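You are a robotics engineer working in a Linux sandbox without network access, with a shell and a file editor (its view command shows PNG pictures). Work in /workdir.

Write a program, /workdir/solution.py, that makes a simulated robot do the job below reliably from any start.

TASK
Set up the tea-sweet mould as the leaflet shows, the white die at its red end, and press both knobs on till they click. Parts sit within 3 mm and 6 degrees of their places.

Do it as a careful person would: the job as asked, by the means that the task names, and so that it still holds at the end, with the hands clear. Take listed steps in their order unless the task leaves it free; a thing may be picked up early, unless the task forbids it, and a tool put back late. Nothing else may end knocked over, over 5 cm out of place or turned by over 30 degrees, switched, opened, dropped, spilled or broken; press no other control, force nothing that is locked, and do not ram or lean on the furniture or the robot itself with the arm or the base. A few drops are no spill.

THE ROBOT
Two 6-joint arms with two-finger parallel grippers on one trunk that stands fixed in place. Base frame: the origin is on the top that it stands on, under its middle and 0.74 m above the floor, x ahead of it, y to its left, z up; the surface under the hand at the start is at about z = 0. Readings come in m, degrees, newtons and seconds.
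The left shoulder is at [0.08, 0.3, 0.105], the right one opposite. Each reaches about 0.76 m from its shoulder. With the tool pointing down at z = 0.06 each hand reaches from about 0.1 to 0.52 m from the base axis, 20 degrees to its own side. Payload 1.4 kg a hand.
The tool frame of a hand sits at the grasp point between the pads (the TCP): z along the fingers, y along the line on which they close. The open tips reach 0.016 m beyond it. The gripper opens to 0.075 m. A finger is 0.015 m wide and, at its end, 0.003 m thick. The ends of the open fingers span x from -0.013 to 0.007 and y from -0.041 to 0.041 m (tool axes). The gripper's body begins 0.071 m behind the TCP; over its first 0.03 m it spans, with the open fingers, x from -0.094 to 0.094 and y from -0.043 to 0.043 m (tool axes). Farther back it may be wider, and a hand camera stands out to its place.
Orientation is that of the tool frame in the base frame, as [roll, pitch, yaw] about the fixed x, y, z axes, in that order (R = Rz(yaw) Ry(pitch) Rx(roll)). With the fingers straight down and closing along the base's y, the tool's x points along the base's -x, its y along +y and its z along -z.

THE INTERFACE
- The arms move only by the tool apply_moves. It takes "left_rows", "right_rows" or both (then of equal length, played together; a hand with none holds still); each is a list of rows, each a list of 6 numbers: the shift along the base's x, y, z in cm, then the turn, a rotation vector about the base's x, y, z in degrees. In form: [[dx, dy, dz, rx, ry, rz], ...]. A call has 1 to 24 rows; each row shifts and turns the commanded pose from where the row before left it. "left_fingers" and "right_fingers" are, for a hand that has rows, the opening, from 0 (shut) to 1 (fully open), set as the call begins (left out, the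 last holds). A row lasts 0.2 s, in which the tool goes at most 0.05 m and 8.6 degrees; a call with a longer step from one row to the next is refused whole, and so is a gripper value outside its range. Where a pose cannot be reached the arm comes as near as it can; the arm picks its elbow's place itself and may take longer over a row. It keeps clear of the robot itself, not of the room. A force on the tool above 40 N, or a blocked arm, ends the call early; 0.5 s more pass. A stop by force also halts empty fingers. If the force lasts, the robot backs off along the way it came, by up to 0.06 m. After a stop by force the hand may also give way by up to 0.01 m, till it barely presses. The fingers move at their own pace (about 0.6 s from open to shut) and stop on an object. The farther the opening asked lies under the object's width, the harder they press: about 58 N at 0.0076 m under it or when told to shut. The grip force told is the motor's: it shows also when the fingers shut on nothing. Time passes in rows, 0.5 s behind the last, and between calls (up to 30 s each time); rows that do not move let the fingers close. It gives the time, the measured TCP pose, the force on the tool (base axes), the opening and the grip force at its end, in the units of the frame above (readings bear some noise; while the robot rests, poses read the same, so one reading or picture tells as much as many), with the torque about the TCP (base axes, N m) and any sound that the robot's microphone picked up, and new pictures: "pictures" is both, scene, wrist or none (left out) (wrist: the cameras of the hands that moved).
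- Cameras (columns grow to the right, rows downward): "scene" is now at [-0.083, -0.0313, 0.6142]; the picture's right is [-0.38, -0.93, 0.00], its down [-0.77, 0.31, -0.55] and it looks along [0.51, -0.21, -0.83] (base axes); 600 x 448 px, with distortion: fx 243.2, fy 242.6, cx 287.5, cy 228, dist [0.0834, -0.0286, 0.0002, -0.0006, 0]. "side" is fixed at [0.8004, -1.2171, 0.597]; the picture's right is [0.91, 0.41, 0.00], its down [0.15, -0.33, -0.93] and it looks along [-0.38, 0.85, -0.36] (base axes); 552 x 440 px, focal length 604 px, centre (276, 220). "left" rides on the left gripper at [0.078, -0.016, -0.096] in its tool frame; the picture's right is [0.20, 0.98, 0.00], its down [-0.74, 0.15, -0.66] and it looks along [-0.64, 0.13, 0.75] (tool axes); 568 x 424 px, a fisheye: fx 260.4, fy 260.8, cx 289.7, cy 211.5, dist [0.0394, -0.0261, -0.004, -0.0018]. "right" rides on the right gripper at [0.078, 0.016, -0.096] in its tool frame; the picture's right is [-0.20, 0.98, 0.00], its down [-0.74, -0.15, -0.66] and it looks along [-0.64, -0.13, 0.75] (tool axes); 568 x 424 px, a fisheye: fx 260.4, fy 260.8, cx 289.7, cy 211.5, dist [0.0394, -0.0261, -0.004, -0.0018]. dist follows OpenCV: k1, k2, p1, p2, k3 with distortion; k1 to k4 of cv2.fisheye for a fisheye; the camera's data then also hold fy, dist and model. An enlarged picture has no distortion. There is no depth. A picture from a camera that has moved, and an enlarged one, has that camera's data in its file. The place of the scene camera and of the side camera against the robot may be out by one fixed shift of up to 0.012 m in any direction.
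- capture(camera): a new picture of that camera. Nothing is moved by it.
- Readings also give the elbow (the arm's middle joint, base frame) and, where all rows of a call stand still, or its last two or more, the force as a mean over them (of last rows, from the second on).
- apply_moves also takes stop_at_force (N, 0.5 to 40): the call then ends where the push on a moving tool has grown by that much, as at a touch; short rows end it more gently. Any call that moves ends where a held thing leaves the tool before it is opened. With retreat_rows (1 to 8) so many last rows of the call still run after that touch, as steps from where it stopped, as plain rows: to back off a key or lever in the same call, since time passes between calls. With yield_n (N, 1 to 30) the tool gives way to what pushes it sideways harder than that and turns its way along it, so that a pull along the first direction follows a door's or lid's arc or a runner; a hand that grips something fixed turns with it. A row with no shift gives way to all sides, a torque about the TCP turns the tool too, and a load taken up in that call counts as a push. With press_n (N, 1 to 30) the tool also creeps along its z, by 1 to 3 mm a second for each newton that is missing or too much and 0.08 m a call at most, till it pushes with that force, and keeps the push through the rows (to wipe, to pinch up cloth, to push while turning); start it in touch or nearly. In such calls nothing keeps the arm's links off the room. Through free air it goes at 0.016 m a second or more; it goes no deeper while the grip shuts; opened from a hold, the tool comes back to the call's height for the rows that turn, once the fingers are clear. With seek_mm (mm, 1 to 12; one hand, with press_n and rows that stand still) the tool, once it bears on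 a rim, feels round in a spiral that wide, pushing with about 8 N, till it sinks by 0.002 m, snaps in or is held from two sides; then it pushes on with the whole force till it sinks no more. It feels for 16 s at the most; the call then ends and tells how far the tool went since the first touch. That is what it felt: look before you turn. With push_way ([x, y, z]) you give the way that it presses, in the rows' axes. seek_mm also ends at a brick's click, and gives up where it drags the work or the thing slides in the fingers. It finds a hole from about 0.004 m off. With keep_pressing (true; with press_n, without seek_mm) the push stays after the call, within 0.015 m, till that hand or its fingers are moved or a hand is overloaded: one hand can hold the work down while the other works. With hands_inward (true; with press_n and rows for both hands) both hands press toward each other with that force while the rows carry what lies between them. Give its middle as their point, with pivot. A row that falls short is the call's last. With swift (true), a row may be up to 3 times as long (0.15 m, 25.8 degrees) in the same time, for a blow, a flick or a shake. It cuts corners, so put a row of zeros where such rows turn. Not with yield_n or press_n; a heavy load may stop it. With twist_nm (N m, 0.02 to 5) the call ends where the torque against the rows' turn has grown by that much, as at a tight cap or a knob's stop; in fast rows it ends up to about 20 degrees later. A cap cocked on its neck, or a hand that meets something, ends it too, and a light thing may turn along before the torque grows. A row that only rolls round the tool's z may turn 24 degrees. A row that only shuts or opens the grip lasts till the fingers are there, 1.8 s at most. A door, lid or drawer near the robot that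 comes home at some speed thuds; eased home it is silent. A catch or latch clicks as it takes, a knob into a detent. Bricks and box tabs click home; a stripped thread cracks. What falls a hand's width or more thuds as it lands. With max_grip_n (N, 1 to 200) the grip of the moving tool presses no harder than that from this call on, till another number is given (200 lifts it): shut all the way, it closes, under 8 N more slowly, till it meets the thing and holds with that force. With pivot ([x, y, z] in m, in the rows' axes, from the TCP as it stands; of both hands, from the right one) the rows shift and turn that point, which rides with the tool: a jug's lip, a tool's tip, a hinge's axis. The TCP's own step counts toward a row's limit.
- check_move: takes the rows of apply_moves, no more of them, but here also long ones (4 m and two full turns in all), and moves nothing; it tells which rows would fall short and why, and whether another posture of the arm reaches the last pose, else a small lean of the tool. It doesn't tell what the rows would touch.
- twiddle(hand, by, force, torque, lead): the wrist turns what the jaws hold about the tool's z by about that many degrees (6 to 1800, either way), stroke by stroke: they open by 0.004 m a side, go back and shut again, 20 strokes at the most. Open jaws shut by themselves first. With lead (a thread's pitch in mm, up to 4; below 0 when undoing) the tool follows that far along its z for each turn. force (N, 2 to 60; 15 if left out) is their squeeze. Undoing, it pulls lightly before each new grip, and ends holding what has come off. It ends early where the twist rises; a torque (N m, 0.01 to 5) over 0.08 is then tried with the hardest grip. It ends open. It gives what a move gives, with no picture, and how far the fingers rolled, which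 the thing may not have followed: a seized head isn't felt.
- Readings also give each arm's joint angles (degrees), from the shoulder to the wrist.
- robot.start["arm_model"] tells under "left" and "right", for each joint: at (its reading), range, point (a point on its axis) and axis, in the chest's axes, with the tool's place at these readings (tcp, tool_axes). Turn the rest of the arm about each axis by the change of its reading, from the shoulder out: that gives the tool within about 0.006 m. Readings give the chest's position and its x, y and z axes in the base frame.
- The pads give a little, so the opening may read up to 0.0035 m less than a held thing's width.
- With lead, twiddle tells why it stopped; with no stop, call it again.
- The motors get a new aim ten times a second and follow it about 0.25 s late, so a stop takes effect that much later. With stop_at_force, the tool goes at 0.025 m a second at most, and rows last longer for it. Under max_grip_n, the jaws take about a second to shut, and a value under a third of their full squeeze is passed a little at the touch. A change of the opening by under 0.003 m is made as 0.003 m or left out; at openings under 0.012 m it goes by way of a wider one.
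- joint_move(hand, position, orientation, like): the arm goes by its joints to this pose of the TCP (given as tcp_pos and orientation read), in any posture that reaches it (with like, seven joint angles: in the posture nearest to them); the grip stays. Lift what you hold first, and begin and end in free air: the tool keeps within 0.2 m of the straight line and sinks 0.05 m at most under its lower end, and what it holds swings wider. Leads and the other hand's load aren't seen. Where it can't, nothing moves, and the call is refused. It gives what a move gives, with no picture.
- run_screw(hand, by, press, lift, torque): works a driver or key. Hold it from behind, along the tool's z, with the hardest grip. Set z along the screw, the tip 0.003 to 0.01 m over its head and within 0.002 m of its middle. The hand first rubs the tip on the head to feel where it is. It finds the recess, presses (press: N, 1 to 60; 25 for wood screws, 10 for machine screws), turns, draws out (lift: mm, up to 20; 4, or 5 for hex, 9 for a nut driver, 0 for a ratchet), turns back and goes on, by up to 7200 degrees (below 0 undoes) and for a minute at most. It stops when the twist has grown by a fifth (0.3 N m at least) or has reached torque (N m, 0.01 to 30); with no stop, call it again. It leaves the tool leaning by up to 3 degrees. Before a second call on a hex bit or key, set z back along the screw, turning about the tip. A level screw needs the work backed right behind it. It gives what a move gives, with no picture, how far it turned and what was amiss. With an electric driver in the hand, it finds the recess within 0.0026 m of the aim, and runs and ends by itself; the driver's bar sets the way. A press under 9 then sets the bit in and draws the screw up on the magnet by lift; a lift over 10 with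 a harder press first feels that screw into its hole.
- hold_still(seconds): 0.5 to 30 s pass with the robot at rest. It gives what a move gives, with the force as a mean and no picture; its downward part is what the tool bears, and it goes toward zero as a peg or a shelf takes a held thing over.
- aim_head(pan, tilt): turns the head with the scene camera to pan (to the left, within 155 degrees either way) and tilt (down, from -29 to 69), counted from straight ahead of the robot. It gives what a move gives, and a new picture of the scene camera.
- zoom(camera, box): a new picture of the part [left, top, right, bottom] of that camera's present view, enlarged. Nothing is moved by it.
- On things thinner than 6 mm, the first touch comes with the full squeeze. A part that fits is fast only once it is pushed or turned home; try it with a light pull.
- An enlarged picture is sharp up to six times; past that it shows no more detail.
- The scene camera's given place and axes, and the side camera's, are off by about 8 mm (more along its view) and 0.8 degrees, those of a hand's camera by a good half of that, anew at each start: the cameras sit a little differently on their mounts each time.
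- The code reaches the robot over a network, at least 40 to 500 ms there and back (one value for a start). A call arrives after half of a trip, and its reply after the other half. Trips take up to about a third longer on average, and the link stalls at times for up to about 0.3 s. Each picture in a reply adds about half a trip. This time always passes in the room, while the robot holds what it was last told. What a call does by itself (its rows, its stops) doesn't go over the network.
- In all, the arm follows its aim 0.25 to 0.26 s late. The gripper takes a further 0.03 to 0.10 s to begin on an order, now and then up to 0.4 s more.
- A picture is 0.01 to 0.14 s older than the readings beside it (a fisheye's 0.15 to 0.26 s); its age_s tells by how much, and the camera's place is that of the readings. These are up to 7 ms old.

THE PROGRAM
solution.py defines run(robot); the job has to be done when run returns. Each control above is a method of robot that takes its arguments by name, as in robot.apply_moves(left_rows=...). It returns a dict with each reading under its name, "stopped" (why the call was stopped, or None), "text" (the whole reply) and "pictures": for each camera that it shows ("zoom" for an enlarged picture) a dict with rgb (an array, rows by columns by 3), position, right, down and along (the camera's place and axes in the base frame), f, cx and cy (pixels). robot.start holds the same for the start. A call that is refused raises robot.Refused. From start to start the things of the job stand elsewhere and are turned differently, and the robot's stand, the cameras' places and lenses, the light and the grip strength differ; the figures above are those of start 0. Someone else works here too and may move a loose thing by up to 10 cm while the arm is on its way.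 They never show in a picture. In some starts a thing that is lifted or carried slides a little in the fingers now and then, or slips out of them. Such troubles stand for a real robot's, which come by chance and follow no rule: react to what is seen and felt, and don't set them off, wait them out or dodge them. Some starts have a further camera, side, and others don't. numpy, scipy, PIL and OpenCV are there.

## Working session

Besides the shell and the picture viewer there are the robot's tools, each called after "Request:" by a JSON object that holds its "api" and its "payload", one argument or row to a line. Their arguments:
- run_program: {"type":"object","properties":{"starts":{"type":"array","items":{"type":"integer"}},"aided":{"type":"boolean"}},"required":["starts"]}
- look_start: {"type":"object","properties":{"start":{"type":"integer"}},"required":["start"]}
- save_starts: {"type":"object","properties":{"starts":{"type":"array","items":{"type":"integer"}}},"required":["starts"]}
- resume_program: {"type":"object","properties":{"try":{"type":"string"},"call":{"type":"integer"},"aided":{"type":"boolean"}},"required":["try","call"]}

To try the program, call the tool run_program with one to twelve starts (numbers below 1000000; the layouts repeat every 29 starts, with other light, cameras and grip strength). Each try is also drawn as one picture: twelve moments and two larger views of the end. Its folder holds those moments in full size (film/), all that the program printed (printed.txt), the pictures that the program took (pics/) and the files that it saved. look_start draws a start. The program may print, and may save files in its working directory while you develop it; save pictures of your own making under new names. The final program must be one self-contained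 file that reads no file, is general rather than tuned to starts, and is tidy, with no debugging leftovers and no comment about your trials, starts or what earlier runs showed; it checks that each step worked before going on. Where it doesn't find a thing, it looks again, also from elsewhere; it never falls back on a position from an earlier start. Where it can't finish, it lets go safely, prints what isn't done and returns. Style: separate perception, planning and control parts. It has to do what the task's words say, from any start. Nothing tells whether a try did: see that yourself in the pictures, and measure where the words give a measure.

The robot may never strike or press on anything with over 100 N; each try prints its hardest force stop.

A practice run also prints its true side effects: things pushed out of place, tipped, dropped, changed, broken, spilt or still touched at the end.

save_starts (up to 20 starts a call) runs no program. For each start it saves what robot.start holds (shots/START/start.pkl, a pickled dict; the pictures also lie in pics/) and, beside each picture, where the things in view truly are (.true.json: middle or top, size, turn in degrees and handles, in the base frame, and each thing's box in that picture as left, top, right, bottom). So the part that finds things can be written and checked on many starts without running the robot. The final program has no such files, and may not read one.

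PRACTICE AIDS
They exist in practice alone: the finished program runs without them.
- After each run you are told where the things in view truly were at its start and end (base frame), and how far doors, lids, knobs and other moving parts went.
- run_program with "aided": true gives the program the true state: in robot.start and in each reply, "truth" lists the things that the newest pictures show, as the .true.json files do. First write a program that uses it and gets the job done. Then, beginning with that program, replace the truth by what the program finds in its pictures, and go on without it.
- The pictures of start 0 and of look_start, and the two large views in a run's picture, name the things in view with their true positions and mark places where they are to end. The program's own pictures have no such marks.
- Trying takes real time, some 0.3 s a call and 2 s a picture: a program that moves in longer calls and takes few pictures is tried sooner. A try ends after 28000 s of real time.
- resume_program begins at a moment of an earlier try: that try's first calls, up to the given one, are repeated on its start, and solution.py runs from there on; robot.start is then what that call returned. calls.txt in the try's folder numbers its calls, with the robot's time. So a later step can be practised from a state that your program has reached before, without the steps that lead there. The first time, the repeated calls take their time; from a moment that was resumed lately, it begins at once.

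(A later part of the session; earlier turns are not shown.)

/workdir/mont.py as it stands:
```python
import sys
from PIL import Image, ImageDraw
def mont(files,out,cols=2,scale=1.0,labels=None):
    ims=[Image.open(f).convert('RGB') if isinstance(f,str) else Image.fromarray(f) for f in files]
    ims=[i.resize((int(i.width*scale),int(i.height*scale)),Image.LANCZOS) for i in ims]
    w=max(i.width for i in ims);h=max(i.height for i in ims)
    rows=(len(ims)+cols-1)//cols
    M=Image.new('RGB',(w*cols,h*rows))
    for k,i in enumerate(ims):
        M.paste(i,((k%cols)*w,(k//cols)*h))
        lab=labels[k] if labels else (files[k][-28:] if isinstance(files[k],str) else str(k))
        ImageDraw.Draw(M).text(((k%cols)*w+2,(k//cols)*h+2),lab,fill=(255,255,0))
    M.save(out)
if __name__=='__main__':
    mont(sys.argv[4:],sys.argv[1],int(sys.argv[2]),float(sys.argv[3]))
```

```bash
cd /workdir; cat src/h_job.py
```

```text
# =====================================================================================================
# Control: the job
# =====================================================================================================

class Job:
    """Does the leaflet's steps one by one, and checks each before it goes on."""

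    HOVER = 0.065
    PRESSES = (18, 26, 33)      # N
    STROKE = 3.5                # N
    PECKS = np.array([(0, 0), (-2.5, 0), (2.5, 0), (0, 2.5), (0, -2.5), (0, 0), (-5, 0), (5, 0), (-3, 3), (-3, -3)]) * MM
    SLIDES = np.array([1.4, 1.6, 1.8, 2.0]) * MM
    HEAD_AIMS = ((-15, 58), (-30, 52), (0, 52))

    def __init__(self, robot):
        self.robot = robot
        self.steps = leaflet_steps()
        self.world = World(self.steps)
        self.arms = [Arm(robot, "right"), Arm(robot, "left")]
        self.eyes = Eyes(robot, self.world)
        self.planner = Planner(self.world, self.arms)
        self.active = None      # the arm that is out over the table

    # ----- getting about -----

    def travel(self, arm, q):
        if self.active not in (None, arm):
            self.park()
        self.active = arm
        arm.bias *= 0.7
        arm.follow(self.planner.route(arm, q))

    def park(self):
        if self.active:
            self.travel(self.active, self.planner.parking(self.active))
            self.active.realign()
            self.active = None

    # ----- getting to know the table -----

    def prepare(self):
        if self.world.mould is None:
            for arm in self.arms:
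                if not arm.swing(self.planner.parking(arm)):
                    arm.straight(shifted(arm.tool, UP * 0.03))
                    raise Mishap(f"the {arm.hand} arm finds no way aside")
        self.park()
        for pan, tilt in self.HEAD_AIMS:
            self.robot.aim_head(pan=pan, tilt=tilt)
            if self.eyes.find_fixtures():
                break
        else:
            raise Mishap("the mould and its leaflet are not in sight")
        right, left = self.arms
        self.calibrate(right, (0.012, 0.012, DEG))
        self.park()
        self.eyes.register_scene()
        self.eyes.survey()
        self.calibrate(left, (0.0005, 0.0005, 0.1 * DEG))

    def calibrate(self, arm, mould_spread):
        guess, moulds, fingers = self.world.mould, [], []
        for q in self.planner.viewpoints(arm):
            self.travel(arm, q)
            self.eyes.sight_mould(arm, moulds, fingers)
            if moulds:
                self.world.move_mould(calibrate(arm.model, moulds, fingers, guess, mould_spread))
            if len(moulds) == 6:
                break
        dbg("calibrated", [], [], len(moulds), len(fingers), np.degrees(arm.model.offsets), untwist(arm.model.mount_error) * S6, self.world.mould[:2, 3] * 1000, yaw_of(self.world.mould) / DEG) #DBG
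        if len(moulds) < 3:
            raise Mishap(f"the {arm.hand} hand's camera does not find the mould")

    def find(self, step):
        """A loose part for this step. If none is known, the hands' cameras search the table."""
        def known():
            return [part for part in self.world.loose(step.kind) if part.T is not None]

        if not known():
            for arm, q in self.planner.lookouts(self.eyes.hiding_places(step.kind)):
                self.travel(arm, q)
                self.eyes.look_around(arm)
                if known():
                    break
            else:
                self.eyes.decoys.clear()
                raise Mishap(f"no {step.kind.name} is to be found")
        return min(known(), key=lambda part: gap(part.T, self.world.mould @ step.seat))

    # ----- taking a part -----

    def look_at(self, arm, part):
        if not self.eyes.look_at(arm, part):
            raise Mishap(f"the {part.kind.name} is not where it was")

    def draw_near(self, stick, step):
        """Draws a stick that no hand can take nearer under a fingertip."""
        self.park()
        stroke = self.planner.drawing(stick, step, self.eyes.clutter_around(stick), self.eyes.spots)
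        if stroke is None:
            return
        arm, seen = stroke.arm, stick.T
        dbg("draw", [], [], stroke.cost, np.degrees(arm.model.joints(stroke.touch)), stroke.way[-1] * 1000, stick.T[:3, 3] * 1000) #DBG
        with self.planner.trying(stroke.touch):
            self.travel(arm, arm.model.nearest_joints(shifted(stroke.touch, UP * 0.04)))
            arm.grip(MAX_OPENING)
            self.look_at(arm, stick)
            shift = (stick.T - seen)[:3, 3] * (1, 1, 0)
            if np.linalg.norm(shift) > 20 * MM or abs(stick.T[:3, 0] @ seen[:3, 0]) < np.cos(12 * DEG):
                raise Mishap("the stick is not where it was")
            touch, stick.T = shifted(stroke.touch, shift), shifted(seen, shift + stroke.way[-1])
            arm.settle(shifted(touch, UP * 8 * MM), 3 * MM)
            arm.stroke(touch, stroke.tip, stroke.way, self.STROKE)
            arm.plumb(arm.tool, 0.05, 4 * MM, 2, (0.7, 0.7))

    def plan_from_above(self, part, step):
        """Takes a closer look at a part that seems impossible to take, and plans again."""
        for arm, q in self.planner.lookouts([part.T[:3, 3] * (1, 1, 0)]):
            self.travel(arm, q)
            self.look_at(arm, part)
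        plan = self.planner.transfer(part, step, self.eyes.spots)
        if plan is None and part.kind is STICK:
            self.draw_near(part, step)
            plan = self.planner.transfer(part, step, self.eyes.spots)
        if plan is None:
            self.eyes.doubt(part, part.T)
            raise Mishap(f"no hand can take the {part.kind.name}")
        return plan

    def approach(self, part, step):
        """Brings an open hand just over the part. Gives the plan for it, and the hand's height over its grip."""
        plan = None
        for _ in range(7):
            last, plan = plan, self.planner.transfer(part, step, self.eyes.spots, plan)
            if plan is None:
                plan = self.plan_from_above(part, step)
            arm, seen = plan.arm, part.T
            dbg("plan " + part.kind.name, [], [], arm.hand, round(plan.cost, 2), np.degrees(arm.model.joints(plan.pick)), "tilt", np.degrees(np.arcsin(plan.grip.hold[0, 2])), np.degrees(np.arcsin(plan.grip.hold[2, 1].clip(-1, 1))), plan.grip.hold[:3, 3] * 1000, plan.grip.rest is not None and round(plan.grip.rest[2, 2]), None if plan.spot is None else plan.spot[:3, 3]) #DBG
            if not (last and last.arm is arm and alike(last.pick, plan.pick, 20 * MM, 17 * DEG)):
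                with self.planner.trying(plan.pick):
                    self.travel(arm, arm.model.nearest_joints(shifted(plan.pick, UP * self.HOVER)))
                if abs(arm.opening - wide_opening(part.kind)) > 3 * MM:
                    arm.grip(wide_opening(part.kind))
                self.look_at(arm, part)
                continue
            height = apply(seen, part.kind.solid.vertices)[:, 2].max() - apply(plan.pick, Hand.TIP)[:, 2].min() + 8 * MM
            with self.planner.trying(plan.pick):
                arm.settle(shifted(plan.pick, UP * height), 2 * MM)
                self.look_at(arm, part)
            if alike(seen, part.T, 6 * MM, 6 * DEG):
                plan.pick = part.T @ inv(seen) @ plan.pick
                return plan, height
        raise Mishap(f"the {part.kind.name} does not stay in one place")

    @staticmethod
    def grasp(plan, kind, height):
        """Lowers the open hand from this height to its grip, and shuts it."""
        arm = plan.arm
        for stage, linger, fade in ((max(height - 22 * MM, 2 * MM), 2, 0.7), (0.0, 8, 0.3)):
            lag = arm.plumb(plan.pick, stage, 2 * MM, linger, (0.8, fade)) - stage
            for deeper in (3 * MM, 6 * MM):
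                if lag > (8.5 if stage else 3) * MM:
                    lag = arm.plumb(plan.pick, stage - deeper, 3 * MM, 8, (1.0, 0.5)) - stage
                    dbg("second descent", [], [], stage * 1000, lag * 1000) #DBG
            if lag > (8.5 if stage else 5) * MM:
                raise Mishap(f"the fingers met something on their way to the {kind.name}")
        arm.grip(0)
        dbg("grip", [], [], arm.opening * 1000, arm.reply[arm.hand + "_gripper_force"], (arm.tool[:3, 3] - plan.pick[:3, 3]) * 1000) #DBG
        if not arm.grips(kind, plan.grip.askew):
            arm.grip(wide_opening(kind))
            raise Mishap(f"the fingers missed the {kind.name}")

    def pick(self, part, step):
        """Takes the part, and gives the plan that it was taken for."""
        plan, height = self.approach(part, step)
        arm, part.T = plan.arm, None
        with self.planner.trying(plan.pick):
            self.grasp(plan, part.kind, height)
        arm.load = Load(part, plan.grip.carried @ pose(p=(inv(plan.pick) @ arm.tool)[:3, 3] * (1, 0, 1)))
        if part.kind is BOARD:      # it may lie under the ends of the sticks
            dbg("way out", [], [], self.planner.way_out(arm) * 1000) #DBG
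            arm.straight(shifted(arm.tool, self.planner.way_out(arm)), 6 * MM)
            arm.plumb(arm.tool, 0.045, 5 * MM, 0, (0.7, 0.7))
        dbg_drop(self, plan, part) #DBG
        return plan

    # ----- setting a part down -----

    def carry(self, arm, goal, entry, offset):
        """Brings the held part to this offset from `goal`, and gives the turn of it that the hand is set for."""
        kind, hold = arm.load.part.kind, arm.load.hold
        T = self.planner.placing(arm, kind, hold, goal, entry, lenient=True)[1]
        if T is None:
            raise Mishap(f"the hand has no room to set the {kind.name} down")
        self.travel(arm, arm.model.nearest_joints(shifted(T, offset)))
        if not arm.grips(kind):
            raise Mishap(f"the {kind.name} has slipped out")
        return inv(goal) @ T @ inv(hold)

    @staticmethod
    def let_go(arm, kind):
        arm.load = None
        arm.relax()
        arm.grip(max(loose_opening(kind), arm.opening + 6 * MM))
        arm.plumb(arm.tool, 0.05, 4 * MM, 0, (0.7, 0.7))

    def set_down(self, arm, spot):
        part = arm.load.part
        T = spot @ self.carry(arm, spot, 0.0, UP * 0.025) @ arm.load.hold
        arm.settle(shifted(T, UP * 10 * MM), 3 * MM, 1)
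        arm.plumb(T, -4 * MM, shake=(0.7, 0.3))
        part.T = part.kind.at_rest(arm.held)
        dbg("set down", [], [], part.T[:3, 3] * 1000, arm.reply[arm.hand + "_contact_force"]) #DBG
        self.let_go(arm, part.kind)

    def hand_over(self, giver):
        """Passes a stick that was taken on its side to the other hand, which sets it down upright."""
        giving, plan = self.planner.meeting(giver)
        taker, part = plan.arm, giver.load.part
        dbg("meeting", [], [], plan.cost, giving[:3, 3], plan.pick[:3, 3], np.degrees(giver.model.joints(giving)), np.degrees(taker.model.joints(plan.pick))) #DBG
        self.travel(giver, giver.model.joints(giving))
        giver.settle(giving, 3 * MM, 1)
        try:
            taker.follow(self.planner.route(taker, taker.model.joints(backed_off(plan.pick))))
            taker.grip(wide_opening(STICK))
            taker.straight(plan.pick, 6 * MM)
            taker.settle(plan.pick, 3 * MM, 1)
            dbg_peek(self, taker, "meet") #DBG
            taker.grip(0)
            dbg_peek(self, taker, "both") #DBG
            if not taker.grips(STICK, 0):
                raise Mishap("the other hand missed the stick")
            self.active, taker.load, giver.load = taker, Load(part, plan.grip.hold), None
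        finally:
            empty = giver if taker.load else taker
            empty.grip(wide_opening(STICK) + 6 * MM)
            empty.straight(backed_off(empty.tool), 6 * MM)
            empty.follow(self.planner.route(empty, self.planner.parking(empty)))
        dbg_peek(self, taker, "passed") #DBG
        self.set_down(taker, self.planner.lay_by(taker, self.eyes.spots))

    # ----- putting a part into the mould -----

    def present(self, arm, step):
        """Carries the held part to the mould and measures both. Gives the mould's pose and the part's seat in it."""
        for _ in range(3):
            mould, hold = self.world.mould, arm.load.hold
            offset = UP * (step.entry + 20 * MM)
            if step.kind is BOARD:      # held straight over the mould, the board would hide it
                offset = offset + UP * 10 * MM - mould[:3, 1] * 0.085
            seat = step.seat @ self.carry(arm, mould @ step.seat, step.entry, offset)
            base = self.eyes.inspect(arm, mould, spreads(6, 1.5))
            if not base.good(60, 0.6):
                raise Mishap("the mould is not where it was")
            self.world.move_mould(base.T)
            if alike(hold, arm.load.hold, 5 * MM, 4 * DEG) and alike(mould, base.T, 12 * MM, 4 * DEG):
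                return base.T, seat
        raise Mishap(f"the {step.kind.name} does not stay put in the fingers")

    def line_up(self, arm, step, mould, seat):
        """Brings the held part to rest just over its seat. Gives the mould's pose as measured from there."""
        solid = step.kind.solid
        foot, height = solid.vertices[solid.vertices[:, 2] < -solid.half[-1] + MM], step.entry + 4 * MM + 0.025 * solid.half[0]
        tolerance = 2 * MM + 0.003 * solid.half[0]
        for _ in range(3):
            arm.settle(shifted(mould @ seat @ arm.load.hold, UP * height), tolerance)
            mould = self.eyes.inspect(arm, mould, spreads(1, 0.25)).T
            miss = np.linalg.norm((apply(inv(mould @ seat) @ arm.held, foot) - foot)[:, :2], axis=1).max()
            dbg("aim", [], [], miss * 1000, untwist(inv(mould @ seat) @ arm.held) * S6) #DBG
            if miss < tolerance:
                break
        return mould

    @staticmethod
    def push_in(arm, step, goal):
        """Lowers the held part into its seat; `goal` is the tool's pose there. Tells whether it got home."""
        for stage, enough in ((step.entry - 9 * MM, max(step.entry - 3.5 * MM, 3 * MM)), (-3 * MM, 3 * MM)):
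            height = arm.plumb(goal, stage, 1.3 * MM, 6, (0.7, 0.8))
            dbg("lowered", [], [], stage * 1000, untwist(inv(goal @ inv(arm.load.hold)) @ arm.held) * S6, arm.reply[arm.hand + "_contact_force"]) #DBG
            if height > enough:     # caught on a rim: the aim follows where the rim's slope has led the part
                goal = shifted(goal, (arm.tool - goal)[:3, 3] * (1, 1, 0))
                height = arm.plumb(goal, stage - 4 * MM, 3 * MM, 10, (1.0, 0.9))
                dbg("followed", [], [], height * 1000, arm.reply[arm.hand + "_contact_force"]) #DBG
            if height > enough:
                return False
        return True

    @staticmethod
    def centre(arm, goal, along):
        """Slides the held stick along its groove, until the tool is at `goal`."""
        aim = goal
        for _ in range(5):
            miss = (arm.tool - goal)[:3, 3] @ along
            dbg("centre", [], [], miss * 1000) #DBG
            if abs(miss) < 0.8 * MM:
                break
            aim = shifted(aim, -0.7 * miss * along)
            arm.plumb(aim, -MM, 3 * MM, 9, (0.8, 0.3))

    def click(self, arm, point):
        """Presses on this point of the knob ever harder until it is heard to snap on."""
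        for force in self.PRESSES:
            if not arm.snapped:
                arm.press(point, force)

    def thumb(self, arm, goal):
        """Presses with the shut fingertips on the top of a knob that stands on its peg at `goal`."""
        tip = apply(arm.tool, (0, 0, Hand.TIP[:, 2].max()))
        top = apply(goal, UP * (KNOB.depth(goal) + 4 * MM))
        T = shifted(arm.tool, top - tip + UP * (tip[2] - apply(arm.tool, Hand.TIP)[:, 2].min()))
        arm.grip(0)
        arm.settle(shifted(T, UP * 8 * MM), 1.5 * MM)
        arm.plumb(T, -4 * MM, shake=(0.7, 0.3))
        self.click(arm, top)
        arm.plumb(arm.tool, 0.05, 4 * MM, 0, (0.7, 0.7))
        arm.grip(loose_opening(KNOB))

    def seat_load(self, arm, step, mould, seat):
        """Brings the held part home, and lets it go. Gives the mould's pose."""
        for count, offset in enumerate(self.PECKS):
            if count % 5 == 0:
                mould = self.line_up(arm, step, mould, seat)
            goal = mould @ seat @ arm.load.hold
            if self.push_in(arm, step, shifted(goal, (mould @ seat)[:3, :2] @ offset)) or arm.snapped:
                break
            arm.plumb(goal, step.entry + 7 * MM, 3 * MM, 2)
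        else:
            raise Mishap(f"the {step.title} does not go into its place")
        if step.kind is STICK:
            self.centre(arm, goal, mould[:3, 1])
            dbg_offcentre(self, arm, goal, mould) #DBG
        if step.kind is KNOB:
            self.click(arm, arm.held[:3, 3])
        self.let_go(arm, step.kind)
        if step.kind is KNOB and not arm.snapped:
            self.thumb(arm, mould @ seat)
        return mould

    def insert(self, arm, step):
        part, arm.snapped = arm.load.part, False
        mould, seat = self.present(arm, step)
        try:
            mould = self.seat_load(arm, step, mould, seat)
        finally:
            if arm.snapped and step.kind is KNOB:
                self.world.settle(part, seat)
        dbg_forget(part) #DBG
        if part.seat is None:
            self.confirm(arm, step, part, seat, mould)

    def confirm(self, arm, step, part, seat, mould):
        """Looks whether the part that was let go sits in its place."""
        found = self.eyes.check(arm, step.kind, seat, mould)
        if found is None:
            raise Mishap(f"the {step.title} is not in its place")
        slid, _, proud = (inv(seat) @ found)[:3, 3] * (step.kind is STICK, 0, step.kind is KNOB)
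        seat = seat @ flat_pose(np.clip(slid, -12 * MM, 12 * MM), 0)
        if proud > 0.5 * MM or not alike(seat, found, 4 * MM, 5 * DEG):
            part.T = step.kind.at_rest(self.world.mould @ found)
            raise Mishap(f"the {step.title} does not sit well in its place")
        self.world.settle(part, seat)
        if abs(slid) > self.SLIDES[-1]:
            self.recentre(part)

    def sits_home(self, part, step):
        """Looks whether a stick or the board that is found at its seat has dropped into it."""
        home = self.world.mould @ step.seat
        if not step.kind.round and upright(part.T) and gap(part.T, home) < 25 * MM:
            for arm, q in self.planner.lookouts([home[:3, 3] * (1, 1, 0)]):
                self.travel(arm, q)
                with suppress(Mishap):
                    self.confirm(arm, step, part, step.seat, self.world.mould)
        return part.seat is not None

    def recentre(self, part):
        """Looks whether a stick lies off the middle of its groove, and slides it back by one end."""
        middle = pose(part.seat[:3, :3], part.seat[:3, 3] * (1, 0, 1))
        for tolerance in self.SLIDES:
            plan = cheapest(self.planner.picking(part, end_grips(), None))
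            if plan is None:
                raise Mishap("no hand reaches the end of the stick")
            arm, hold = plan.arm, inv(part.T) @ plan.pick
            with self.planner.trying(plan.pick):
                self.travel(arm, arm.model.nearest_joints(shifted(plan.pick, UP * 0.03)))
                arm.grip(wide_opening(STICK))
            slid = self.eyes.slide_of(arm, part, middle)
            if abs(slid) < tolerance:
                return
            plan.pick = part.T @ hold
            with self.planner.trying(plan.pick):
                arm.settle(shifted(plan.pick, UP * 0.025), 2 * MM)
                try:
                    self.grasp(plan, STICK, 0.025)
                    along = part.T[:3, 0]
                    self.centre(arm, shifted(arm.tool, -1.2 * slid * along), along)      # the fingers give a little
                    self.world.settle(part, middle)
                finally:
                    self.let_go(arm, STICK)
        raise Mishap("a stick does not stay in the middle of its groove")

    # ----- the whole job -----

    def do(self, step):
        for _ in range(7):
            if self.world.fulfils(step):
                return
            part = self.find(step)
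            if self.sits_home(part, step):
                return
            plan = self.pick(part, step)
            if plan.spot is not None:
                self.set_down(plan.arm, plan.spot)
            elif plan.grip.rest is ON_SIDE:
                self.hand_over(plan.arm)
            else:
                self.insert(plan.arm, step)
        raise Mishap(f"no grip brings the {step.title} to its place")

    def clear_hands(self):
        """Sets down what is held, and takes the hand away from the table."""
        arm = self.active
        if arm:
            arm.relax()
            if arm.load and not arm.grips(arm.load.part.kind):
                arm.load = None
            if arm.load and (arm.load.part.seat is not None or arm.plumb(arm.tool, 0.04, 3 * MM, 0) < 0.015):
                self.let_go(arm, arm.load.part.kind)        # it is fast
            if arm.load:
                self.set_down(arm, self.planner.lay_by(arm, self.eyes.spots))
            self.park()

    def give_up_load(self):
        """Lowers what could not be set down elsewhere straight down, and lets it go."""
        arm = self.active
        if arm and arm.load:
            kind = arm.load.part.kind
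            arm.plumb(arm.tool, self.world.floor_at(arm.held[:3, 3]) + kind.depth(arm.held) - arm.held[2, 3], 3 * MM)
            self.let_go(arm, kind)
            self.park()

    def recover(self):
        if self.eyes.ready:
            self.clear_hands()
            self.eyes.survey()

    def persist(self, task, tries=8):
        """Tries a task until it works, with a fresh look at the table after each mishap."""
        for attempt in range(tries):
            try:
                if attempt:
                    self.recover()
                task()
                return True
            except Exception as mishap:
                print("Trouble:", mishap)
                dbg_trace(mishap) #DBG
        return False

    def run(self):
        left = list(self.steps)
        if dbg_resume(self, left) or self.persist(self.prepare): #DBG
        if self.persist(self.prepare): #FINAL
            while left and self.persist(lambda: self.do(left[0])):
                if left.pop(0).kind is BOARD:
                    for stick in self.world.seated(STICK):
                        self.persist(lambda: self.recentre(stick), 3)
                dbg_checkpoint(self, left) #DBG
                if dbg_enough(left): #DBG
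                    break #DBG
        self.persist(self.clear_hands, 4)
        self.persist(self.give_up_load, 2)
        dbg_final(self.robot) #DBG
        print("Not done: " + ", ".join(step.title for step in left) if left else "The mould is set up.")


def run(robot):
    robot = dbg_wrap(robot) #DBG
    Job(robot).run()
```

```bash
cd /workdir; python build.py; cat dev/drop.txt 2>/dev/null; ls dev/peek.txt 2>/dev/null; grep -n "def find_fixtures" -A32 src/e_eyes.py
```

```text
2518 lines
225:    def find_fixtures(self):
226-        """Finds the mould and the leaflet in the head's picture."""
227-        view = self.picture("scene")
228-        self.find_table(view)
229-        moulds, self.world.leaflet = search(MOULD, view, self.on_table, 0.0), self.find_leaflet(view)
230-        if not moulds or self.world.leaflet is None:
231-            return False
232-        T = moulds[0][1]
233-        band = np.array([(x, y, MOULD_TOP) for x in range(150, 220, 4) for y in (-20, 0, 20)]) * MM
234-        reds = [view.lookup(view.share("red"), view.project(apply(T, band * (end, 1, 1)))).sum() for end in (-1, 1)]
235-        T = T @ flat_pose(0, 0, 0, np.pi * np.argmax(reds))
236-        mould = fit_plank(MOULD, [view], T, spreads((30, 30, 8), (1, 1, 5)))
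237-        self.world.move_mould(mould.T)
238-        dbg("fixtures", [view], [(MOULD, mould.T), (LEAFLET, self.world.leaflet)], mould.matched, mould.shown, reds) #DBG
239-        return max(reds) > 2 and mould.good(100, 0.4)
240-
241-    def register_scene(self):
242-        """Corrects the head camera's place, so that it sees the mould where the hand's camera did."""
243-        view = self.picture("scene")
244-        mould = self.world.mould
245-        zoom = self.enlarged("scene", view, apply(mould, MOULD.solid.vertices * 1.25))
246-        starts = turned_guesses(MOULD, view, mould, 3) + [mould]
247-        fit = fit_plank(MOULD, [zoom], mould, SCENE_SPREAD, view.T, starts)
248-        dbg("register", [zoom], [(MOULD, fit.T)], fit.matched, fit.shown, untwist(inv(view.T) @ mould @ inv(fit.T) @ view.T) * S6) #DBG
249-        if fit.good(150, 0.7):
250-            self.scene_error = self.scene_error @ inv(view.T) @ mould @ inv(fit.T) @ view.T
251-        self.ready = True
252-
253-    def find_mould_again(self, wide):
254-        """Follows the mould if it has been moved."""
255-        old, assembly = self.world.mould, self.world.assembly()
256-        zoom = self.enlarged("scene", wide, apply(old, MOULD.solid.vertices * 1.5))
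257-        fit = fit_plank(assembly, [zoom], old, ON_TABLE)
```

Request:
{"api": "run_program", "payload": {
  "starts": [265,381,337,345,323],
  "aided": true
}}

```text
start 265: the program ran to its end; ended at 336 s after 132 calls; force stops 0; side effects: none; picture: runs/047_start265/film.png
truly, at the start (base frame, m): sweet mould base middle [0.369, -0.166, 0.038], turned -45.0 degrees; rest stick middle [0.814, -0.297, 0.011], turned -153.0 degrees; rest stick middle [0.629, -0.346, 0.018], turned 45.0 degrees; white flower die middle [0.203, 0.034, 0.027], turned -44.0 degrees; yellow flower die middle [0.114, 0.033, 0.027], turned -44.0 degrees; green flower die middle [0.312, 0.098, 0.02], turned -143.0 degrees; pink flower die middle [0.16, -0.011, 0.027], turned -44.0 degrees; blue flower die middle [0.237, 0.102, 0.027], turned -11.0 degrees; black flower die middle [0.157, 0.078, 0.027], turned -44.0 degrees; six-hole board middle [0.479, -0.086, 0.01], turned -41.0 degrees; wooden knob middle [0.43, -0.376, 0.013], turned -143.0 degrees; wooden knob middle [0.539, -0.363, 0.02], turned -19.0 degrees; fittings tray middle [0.622, -0.354, 0.006], turned -45.0 degrees; tea-sweet mould leaflet middle [0.579, 0.073, 0.133], turned -45.0 degrees; die tray middle [0.18, 0.056, 0.006], turned -44.0 degrees
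truly, at the end (base frame, m): sweet mould base middle [0.369, -0.166, 0.038], turned -45.0 degrees; rest stick middle [0.464, -0.263, 0.033], turned -45.0 degrees; rest stick middle [0.273, -0.071, 0.033], turned 134.0 degrees; white flower die middle [0.203, 0.034, 0.027], turned -44.0 degrees; yellow flower die middle [0.114, 0.033, 0.027], turned -44.0 degrees; green flower die middle [0.312, 0.098, 0.02], turned -143.0 degrees; pink flower die middle [0.16, -0.011, 0.027], turned -44.0 degrees; blue flower die middle [0.237, 0.102, 0.027], turned -11.0 degrees; black flower die middle [0.157, 0.078, 0.027], turned -44.0 degrees; six-hole board middle [0.479, -0.086, 0.01], turned -41.0 degrees; wooden knob middle [0.43, -0.376, 0.013], turned -143.0 degrees; wooden knob middle [0.539, -0.363, 0.02], turned -19.0 degrees
TRUTH stick 1.6, stick 0.7, six-hole 143.0, knob 127.5, knob 116.5, white 155.9, yellow 261.2, green 253.2, pink 281.1, blue 359.1, black 428.1
Not done: white die, yellow die, green die, pink die, blue die, black die, six-hole board, knob at the red end, knob at the plain end

start 381: the program ran to its end; ended at 336 s after 137 calls; force stops 0; side effects: none; picture: runs/047_start381/film.png
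truly, at the start (base frame, m): sweet mould base middle [0.369, -0.166, 0.038], turned -45.0 degrees; rest stick middle [0.814, -0.297, 0.011], turned -153.0 degrees; rest stick middle [0.629, -0.346, 0.018], turned 45.0 degrees; white flower die middle [0.203, 0.034, 0.027], turned -44.0 degrees; yellow flower die middle [0.114, 0.033, 0.027], turned -44.0 degrees; green flower die middle [0.312, 0.098, 0.02], turned -143.0 degrees; pink flower die middle [0.16, -0.011, 0.027], turned -44.0 degrees; blue flower die middle [0.237, 0.102, 0.027], turned -11.0 degrees; black flower die middle [0.157, 0.078, 0.027], turned -44.0 degrees; six-hole board middle [0.479, -0.086, 0.01], turned -41.0 degrees; wooden knob middle [0.43, -0.376, 0.013], turned -143.0 degrees; wooden knob middle [0.539, -0.363, 0.02], turned -19.0 degrees; fittings tray middle [0.622, -0.354, 0.006], turned -45.0 degrees; tea-sweet mould leaflet middle [0.581, 0.066, 0.133], turned -45.0 degrees; die tray middle [0.18, 0.056, 0.006], turned -44.0 degrees
truly, at the end (base frame, m): sweet mould base middle [0.369, -0.166, 0.038], turned -45.0 degrees; rest stick middle [0.463, -0.263, 0.033], turned -45.0 degrees; rest stick middle [0.273, -0.07, 0.033], turned 135.0 degrees; white flower die middle [0.203, 0.034, 0.027], turned -44.0 degrees; yellow flower die middle [0.114, 0.033, 0.027], turned -44.0 degrees; green flower die middle [0.312, 0.098, 0.02], turned -143.0 degrees; pink flower die middle [0.16, -0.011, 0.027], turned -44.0 degrees; blue flower die middle [0.237, 0.102, 0.027], turned -11.0 degrees; black flower die middle [0.157, 0.078, 0.027], turned -44.0 degrees; six-hole board middle [0.479, -0.086, 0.01], turned -41.0 degrees; wooden knob middle [0.43, -0.376, 0.013], turned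 -143.0 degrees; wooden knob middle [0.539, -0.363, 0.02], turned -19.0 degrees
TRUTH stick 2.1, stick 0.8, six-hole 143.0, knob 127.5, knob 116.5, white 155.9, yellow 261.2, green 253.2, pink 281.1, blue 359.1, black 428.1
Not done: white die, yellow die, green die, pink die, blue die, black die, six-hole board, knob at the red end, knob at the plain end

start 337: the program ran to its end; ended at 293 s after 134 calls; force stops 0; side effects: none; picture: runs/047_start337/film.png
truly, at the start (base frame, m): sweet mould base middle [0.365, -0.161, 0.038], turned -44.0 degrees; rest stick middle [0.761, -0.271, 0.011], turned 63.0 degrees; rest stick middle [0.62, -0.36, 0.018], turned 45.0 degrees; white flower die middle [0.221, 0.048, 0.027], turned -45.0 degrees; yellow flower die middle [0.132, 0.049, 0.027], turned -45.0 degrees; green flower die middle [0.304, 0.228, 0.02], turned -143.0 degrees; pink flower die middle [0.177, 0.004, 0.027], turned -45.0 degrees; blue flower die middle [0.221, 0.16, 0.027], turned 94.0 degrees; black flower die middle [0.175, 0.093, 0.027], turned -45.0 degrees; six-hole board middle [0.453, -0.118, 0.01], turned -46.0 degrees; wooden knob middle [0.33, -0.454, 0.013], turned -49.0 degrees; wooden knob middle [0.596, -0.428, 0.02], turned -45.0 degrees; fittings tray middle [0.613, -0.367, 0.006], turned -45.0 degrees; die tray middle [0.198, 0.071, 0.006], turned -45.0 degrees; tea-sweet mould leaflet middle [0.586, 0.034, 0.133], turned -47.0 degrees
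truly, at the end (base frame, m): sweet mould base middle [0.365, -0.161, 0.038], turned -44.0 degrees; rest stick middle [0.461, -0.256, 0.033], turned 136.0 degrees; rest stick middle [0.267, -0.068, 0.033], turned 136.0 degrees; white flower die middle [0.221, 0.048, 0.027], turned -45.0 degrees; yellow flower die middle [0.132, 0.049, 0.027], turned -45.0 degrees; green flower die middle [0.304, 0.228, 0.02], turned -143.0 degrees; pink flower die middle [0.177, 0.004, 0.027], turned -45.0 degrees; blue flower die middle [0.221, 0.16, 0.027], turned 94.0 degrees; black flower die middle [0.175, 0.093, 0.027], turned -45.0 degrees; six-hole board middle [0.453, -0.118, 0.01], turned -46.0 degrees; wooden knob middle [0.33, -0.454, 0.013], turned -49.0 degrees; wooden knob middle [0.596, -0.428, 0.02], turned -45.0 degrees
TRUTH stick 1.7, stick 1.2, six-hole 107.4, knob 244.5, knob 202.6, white 152.6, yellow 250.9, green 377.6, pink 271.3, blue 411.1, black 421.3
Not done: white die, yellow die, green die, pink die, blue die, black die, six-hole board, knob at the red end, knob at the plain end

start 345: the program ran to its end; ended at 279 s after 127 calls; force stops 0; side effects: none; picture: runs/047_start345/film.png
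truly, at the start (base frame, m): sweet mould base middle [0.371, -0.171, 0.038], turned -49.0 degrees; rest stick middle [0.625, -0.19, 0.011], turned -137.0 degrees; rest stick middle [0.629, -0.346, 0.018], turned 45.0 degrees; white flower die middle [0.203, 0.042, 0.027], turned -52.0 degrees; yellow flower die middle [0.114, 0.054, 0.027], turned -52.0 degrees; green flower die middle [0.34, 0.191, 0.02], turned 134.0 degrees; pink flower die middle [0.154, 0.004, 0.027], turned -52.0 degrees; blue flower die middle [0.212, 0.131, 0.027], turned -52.0 degrees; black flower die middle [0.163, 0.092, 0.027], turned -52.0 degrees; six-hole board middle [0.444, -0.096, 0.01], turned -43.0 degrees; wooden knob middle [0.296, -0.424, 0.013], turned -2.0 degrees; wooden knob middle [0.606, -0.415, 0.02], turned -45.0 degrees; fittings tray middle [0.622, -0.354, 0.006], turned -45.0 degrees; tea-sweet mould leaflet middle [0.583, 0.039, 0.133], turned -43.0 degrees; die tray middle [0.183, 0.067, 0.006], turned -52.0 degrees
truly, at the end (base frame, m): sweet mould base middle [0.371, -0.171, 0.038], turned -49.0 degrees; rest stick middle [0.282, -0.07, 0.033], turned -49.0 degrees; rest stick middle [0.459, -0.274, 0.033], turned 131.0 degrees; white flower die middle [0.203, 0.042, 0.027], turned -52.0 degrees; yellow flower die middle [0.114, 0.054, 0.027], turned -52.0 degrees; green flower die middle [0.34, 0.191, 0.02], turned 134.0 degrees; pink flower die middle [0.154, 0.004, 0.027], turned -52.0 degrees; blue flower die middle [0.212, 0.131, 0.027], turned -52.0 degrees; black flower die middle [0.163, 0.092, 0.027], turned -52.0 degrees; six-hole board middle [0.444, -0.096, 0.01], turned -43.0 degrees; wooden knob middle [0.296, -0.424, 0.013], turned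 -2.0 degrees; wooden knob middle [0.606, -0.415, 0.02], turned -45.0 degrees
TRUTH stick 1.0, stick 1.3, six-hole 113.5, knob 232.5, knob 188.2, white 166.7, yellow 279.4, green 346.9, pink 299.6, blue 403.0, black 440.3
Not done: white die, yellow die, green die, pink die, blue die, black die, six-hole board, knob at the red end, knob at the plain end

start 323: the program ran to its end; ended at 337 s after 135 calls; force stops 0; side effects: none; picture: runs/047_start323/film.png
truly, at the start (base frame, m): sweet mould base middle [0.369, -0.166, 0.038], turned -45.0 degrees; rest stick middle [0.814, -0.297, 0.011], turned -153.0 degrees; rest stick middle [0.629, -0.346, 0.018], turned 45.0 degrees; white flower die middle [0.203, 0.034, 0.027], turned -44.0 degrees; yellow flower die middle [0.114, 0.033, 0.027], turned -44.0 degrees; green flower die middle [0.312, 0.098, 0.02], turned -143.0 degrees; pink flower die middle [0.16, -0.011, 0.027], turned -44.0 degrees; blue flower die middle [0.237, 0.102, 0.027], turned -11.0 degrees; black flower die middle [0.157, 0.078, 0.027], turned -44.0 degrees; six-hole board middle [0.479, -0.086, 0.01], turned -41.0 degrees; wooden knob middle [0.43, -0.376, 0.013], turned -143.0 degrees; wooden knob middle [0.539, -0.363, 0.02], turned -19.0 degrees; fittings tray middle [0.622, -0.354, 0.006], turned -45.0 degrees; tea-sweet mould leaflet middle [0.579, 0.073, 0.133], turned -45.0 degrees; die tray middle [0.18, 0.056, 0.006], turned -44.0 degrees
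truly, at the end (base frame, m): sweet mould base middle [0.369, -0.166, 0.038], turned -45.0 degrees; rest stick middle [0.461, -0.265, 0.033], turned -45.0 degrees; rest stick middle [0.273, -0.071, 0.033], turned 135.0 degrees; white flower die middle [0.203, 0.034, 0.027], turned -44.0 degrees; yellow flower die middle [0.114, 0.033, 0.027], turned -44.0 degrees; green flower die middle [0.312, 0.098, 0.02], turned -143.0 degrees; pink flower die middle [0.16, -0.011, 0.027], turned -44.0 degrees; blue flower die middle [0.237, 0.102, 0.027], turned -11.0 degrees; black flower die middle [0.157, 0.078, 0.027], turned -44.0 degrees; six-hole board middle [0.479, -0.086, 0.01], turned -41.0 degrees; wooden knob middle [0.43, -0.376, 0.013], turned -143.0 degrees; wooden knob middle [0.539, -0.363, 0.02], turned -19.0 degrees
TRUTH stick 5.0, stick 0.7, six-hole 143.0, knob 127.5, knob 116.5, white 155.9, yellow 261.2, green 253.2, pink 281.1, blue 359.1, black 428.1
Not done: white die, yellow die, green die, pink die, blue die, black die, six-hole board, knob at the red end, knob at the plain end
```

```bash
cd /workdir; python dev/leaf.py 047; for s in 265 381 337 345 323; do echo == $s; grep -n "tight route\|MISHAP\|draw\|REFUSED\|slide:\|centre" runs/047_start$s/dbg.txt | head -30; done
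```

```text
047 5 tries; moved: 
== 265
46:[75 172s] centre: 2.62
47:[76 175s] centre: -0.1
52:[84 194s] slide: 0.07 [-24.  24.   0.] 5.19
54:[84 194s] slide: 0.11 [-48.  60.   0.] 5.95
56:[84 194s] slide: 0.2 [-84.  72.   0.] 6.04
58:[84 194s] slide: 0.36 [-108.   84.    0.] None
60:[84 194s] slide: 0.6 [-192. -288.    0.] 5.19
62:[84 194s] slide: 0.62 [-216. -288.    0.] 5.19
64:[84 194s] slide: 0.63 [-240. -276.    0.] 5.19
66:[84 194s] slide: 0.66 [-264. -264.    0.] 5.19
68:[84 194s] slide: 0.68 [-288. -264.    0.] 5.19
70:[84 194s] slide: 0.71 [-312. -252.    0.] 5.19
72:[84 194s] draw: 16.79 [  6.67  72.48  44.73 -11.75  93.89 -81.05] [-288. -264.    0.] [ 820.54 -296.43   10.91]
91:[124 323s] centre: 0.77
== 381
49:[78 176s] centre: 1.37
50:[79 179s] centre: -0.92
51:[80 182s] centre: -0.5
56:[88 200s] slide: 0.06 [-24.  24.   0.] 5.27
58:[88 200s] slide: 0.12 [-48.  48.   0.] 5.44
60:[88 200s] slide: 0.21 [-84.  72.   0.] 5.82
62:[88 200s] slide: 0.44 [-108.   72.    0.] None
64:[88 200s] slide: 0.69 [-192. -288.    0.] 5.26
66:[88 200s] slide: 0.71 [-216. -276.    0.] 5.26
68:[88 200s] slide: 0.73 [-240. -264.    0.] 5.26
70:[88 200s] slide: 0.75 [-264. -264.    0.] 5.26
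72:[88 200s] slide: 0.78 [-288. -252.    0.] 5.26
74:[88 200s] slide: 0.8 [-300. -228.    0.] 5.26
76:[88 200s] draw: 18.05 [  6.43  72.6   44.39 -11.51  93.69 -81.45] [-288. -252.    0.] [ 817.92 -304.68   10.95]
96:[129 323s] centre: 0.16
== 337
46:[73 161s] centre: 0.86
47:[74 164s] centre: 0.51
76:[125 279s] centre: -0.34
== 345
52:[88 204s] centre: -0.07
71:[118 263s] centre: 1.13
72:[119 266s] centre: -0.07
== 323
48:[76 175s] centre: 3.21
49:[77 178s] centre: -0.24
54:[85 197s] slide: 0.06 [-24.  24.   0.] 5.27
56:[85 197s] slide: 0.1 [-48.  60.   0.] 6.2
58:[85 197s] slide: 0.18 [-84.  72.   0.] 6.01
60:[85 197s] slide: 0.3 [-108.   84.    0.] None
62:[85 197s] slide: 0.6 [-192. -300.    0.] 5.27
64:[85 197s] slide: 0.62 [-216. -288.    0.] 5.27
66:[85 197s] slide: 0.63 [-240. -276.    0.] 5.27
68:[85 197s] slide: 0.66 [-264. -276.    0.] 5.27
70:[85 197s] slide: 0.68 [-288. -264.    0.] 5.27
72:[85 197s] slide: 0.71 [-300. -228.    0.] 5.43
74:[85 197s] draw: 16.91 [  6.67  72.62  44.29 -11.51  93.81 -81.14] [-288. -264.    0.] [ 817.02 -296.08   10.95]
94:[125 319s] centre: 1.4
95:[126 322s] centre: 0.4
```

```bash
cd /workdir; tail -60 runs/047_start323/dbg.txt | cut -c1-230
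```

```text
[67 152s] inspect stick: (143, 152) [-0.66 -0.17 -0.25 -0.14  1.99  0.03] (635, 702) [-0.4   0.6  -0.   -0.01  0.03  0.12]
[68 158s] settle: [-1.78 -1.39 -1.75] [ 0.09 -0.01  0.15  0.4   0.01 -0.  ] [-0.01 -0.04  0.11 -0.09  0.02 -0.02]
[69 162s] settle: [-1.51 -0.6  -0.63] [ 0.17 -0.06  0.01  0.4   0.01 -0.03] [-0.04 -0.04  0.05 -0.25  0.01 -0.02]
[71 162s] inspect stick: (136, 152) [-0.18 -0.03  0.47 -0.08  1.04 -0.06] (544, 604) [ 0.69  0.13  0.28  0.08 -0.05 -0.01]
[71 162s] aim: 2.6 [-1.5   1.52  9.23  0.04  1.47  0.28]
[72 167s] settle: [-0.99 -0.91  0.5 ] [ 0.03 -0.27 -0.07  0.52 -0.02 -0.08] [-0.11 -0.01  0.04 -0.41  0.01 -0.01]
[74 167s] inspect stick: (144, 152) [-0.03 -0.01 -0.06 -0.14  0.11  0.07] (553, 601) [ 0.58 -0.15 -0.43 -0.05  0.12 -0.08]
[74 167s] aim: 1.91 [-1.5   0.85 11.95 -0.02  0.24  0.21]
[75 172s] lowered: -3.0 [ 2.8   0.92  0.97 -0.01 -0.93  0.19] [0.4, -1.3, 0.9]
[76 175s] lowered: -3.0 [ 3.41 -0.44  0.88  0.01 -0.84 -0.31] [-1.1, 0.4, -0.6]
[76 175s] centre: 3.21
[77 178s] centre: -0.24
[82 184s] check stick: (135, 174) (716, 771) [-0.05  0.68 -0.6  -0.05  0.21 -0.08] [0.63]
[82 184s] checkpoint: 10
[85 197s] leaflet: [0.83]
[85 197s] mast: 45 60 0.59 [ -2.07 -12.94  -0.06]
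[85 197s] slide: 0.06 [-24.  24.   0.] 5.27
[85 197s]    onward: None
[85 197s] slide: 0.1 [-48.  60.   0.] 6.2
[85 197s]    onward: None
[85 197s] slide: 0.18 [-84.  72.   0.] 6.01
[85 197s]    onward: (15.6, True)
[85 197s] slide: 0.3 [-108.   84.    0.] None
[85 197s]    onward: None
[85 197s] slide: 0.6 [-192. -300.    0.] 5.27
[85 197s]    onward: (6.6, False)
[85 197s] slide: 0.62 [-216. -288.    0.] 5.27
[85 197s]    onward: (5.4, False)
[85 197s] slide: 0.63 [-240. -276.    0.] 5.27
[85 197s]    onward: (4.7, False)
[85 197s] slide: 0.66 [-264. -276.    0.] 5.27
[85 197s]    onward: (3.9, False)
[85 197s] slide: 0.68 [-288. -264.    0.] 5.27
[85 197s]    onward: (3.4, False)
[85 197s] slide: 0.71 [-300. -228.    0.] 5.43
[85 197s]    onward: (3.2, False)
[85 197s] draw: 16.91 [  6.67  72.62  44.29 -11.51  93.81 -81.14] [-288. -264.    0.] [ 817.02 -296.08   10.95]
[89 224s] track stick: 0.67 [(0.8, 4)]
[90 224s] look stick: 0.87 [ 817.87 -294.39    8.82] [ 0.85  1.69 -2.13] 0.01
[93 234s] settle: [-0.93 -1.05  0.03] [-0.08 -0.46  1.07 -0.82 -0.06  0.15] [-0.06  0.05  0.03 -0.31  0.01  0.01]
[100 266s] plan stick: right 3.43 [-24.38  49.26  56.97  60.23 102.6   39.8 ] tilt 20.0 0.0 [-48.42   0.    15.93] False None
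[104 276s] track stick: 0.62 [(0.64, 16)]
[105 276s] look stick: 0.65 [ 545.36 -555.51   10.88] [15.49  2.88 -0.07] 1.0
[105 276s] plan stick: right 3.15 [-25.18  49.26  57.22  57.02  97.33  22.88] tilt 20.0 0.0 [-48.42   0.    15.93] False None
[108 287s] settle: [ 0.3  -0.07  0.07] [-0.03  0.39 -0.76  0.56 -0.07  0.19] [-0.02  0.16 -0.28  0.02  0.02 -0.03]
[110 287s] look stick: 0.85 [ 545.1  -555.93   10.91] [-0.26 -0.42  0.04] 1.0
[113 296s] grip: 14.8 56.6 [ 1.34 -0.41  1.19]
[117 302s] inspect stick: (101, 111) [-0.58 -0.07  0.17  0.01  0.13 -0.28] (357, 370) [-2.55  1.54  0.88 -0.03  0.11  0.29]
[118 307s] settle: [-0.74  0.38  0.09] [ 0.18  0.1  -0.2   0.35  0.32  0.28] [-0.    0.    0.02 -0.15  0.04 -0.08]
[120 307s] inspect stick: (99, 111) [-0.56 -0.21  1.41  0.16 -0.39 -0.07] (345, 364) [ 1.26 -0.58 -0.15  0.01 -0.03 -0.13]
[120 307s] aim: 2.35 [ 1.63  1.68 10.52 -0.09  0.02 -0.02]
[121 312s] settle: [-1.    0.25 -1.12] [ 0.2   0.16 -0.01  0.2   0.39  0.12] [-0.08 -0.04  0.1  -0.29 -0.09 -0.19]
[123 312s] inspect stick: (100, 112) [-0.64 -0.12  1.47  0.22 -0.35 -0.09] (338, 357) [ 0.14 -0.06 -0.13  0.01  0.02 -0.09]
[123 312s] aim: 1.18 [ 0.76  0.88  9.23 -0.23  0.17  0.09]
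[124 317s] lowered: -3.0 [ 0.97 -0.43 -1.72 -0.25 -0.21  0.  ] [-0.5, 0.7, 0.7]
[125 319s] lowered: -3.0 [ 1.45  0.25 -1.84 -0.05 -0.13 -0.04] [-0.3, -0.4, 1.4]
[125 319s] centre: 1.4
[126 322s] centre: 0.4
[131 329s] check stick: (137, 166) (512, 525) [-1.36 -0.69 -2.49 -0.98 -0.69 -0.03] [0.58]
[131 329s] checkpoint: 9
```

```bash
cd /workdir; ls runs/047_start323/dbg | tail -12; python mont.py v/m1.png 1 1.0 runs/047_start323/dbg/131_check_stick.jpg runs/047_start323/dbg/123_inspect_stick.jpg
```

```text
059_look_stick.jpg
067_inspect_stick.jpg
071_inspect_stick.jpg
074_inspect_stick.jpg
082_check_stick.jpg
090_look_stick.jpg
105_look_stick.jpg
110_look_stick.jpg
117_inspect_stick.jpg
120_inspect_stick.jpg
123_inspect_stick.jpg
131_check_stick.jpg
```

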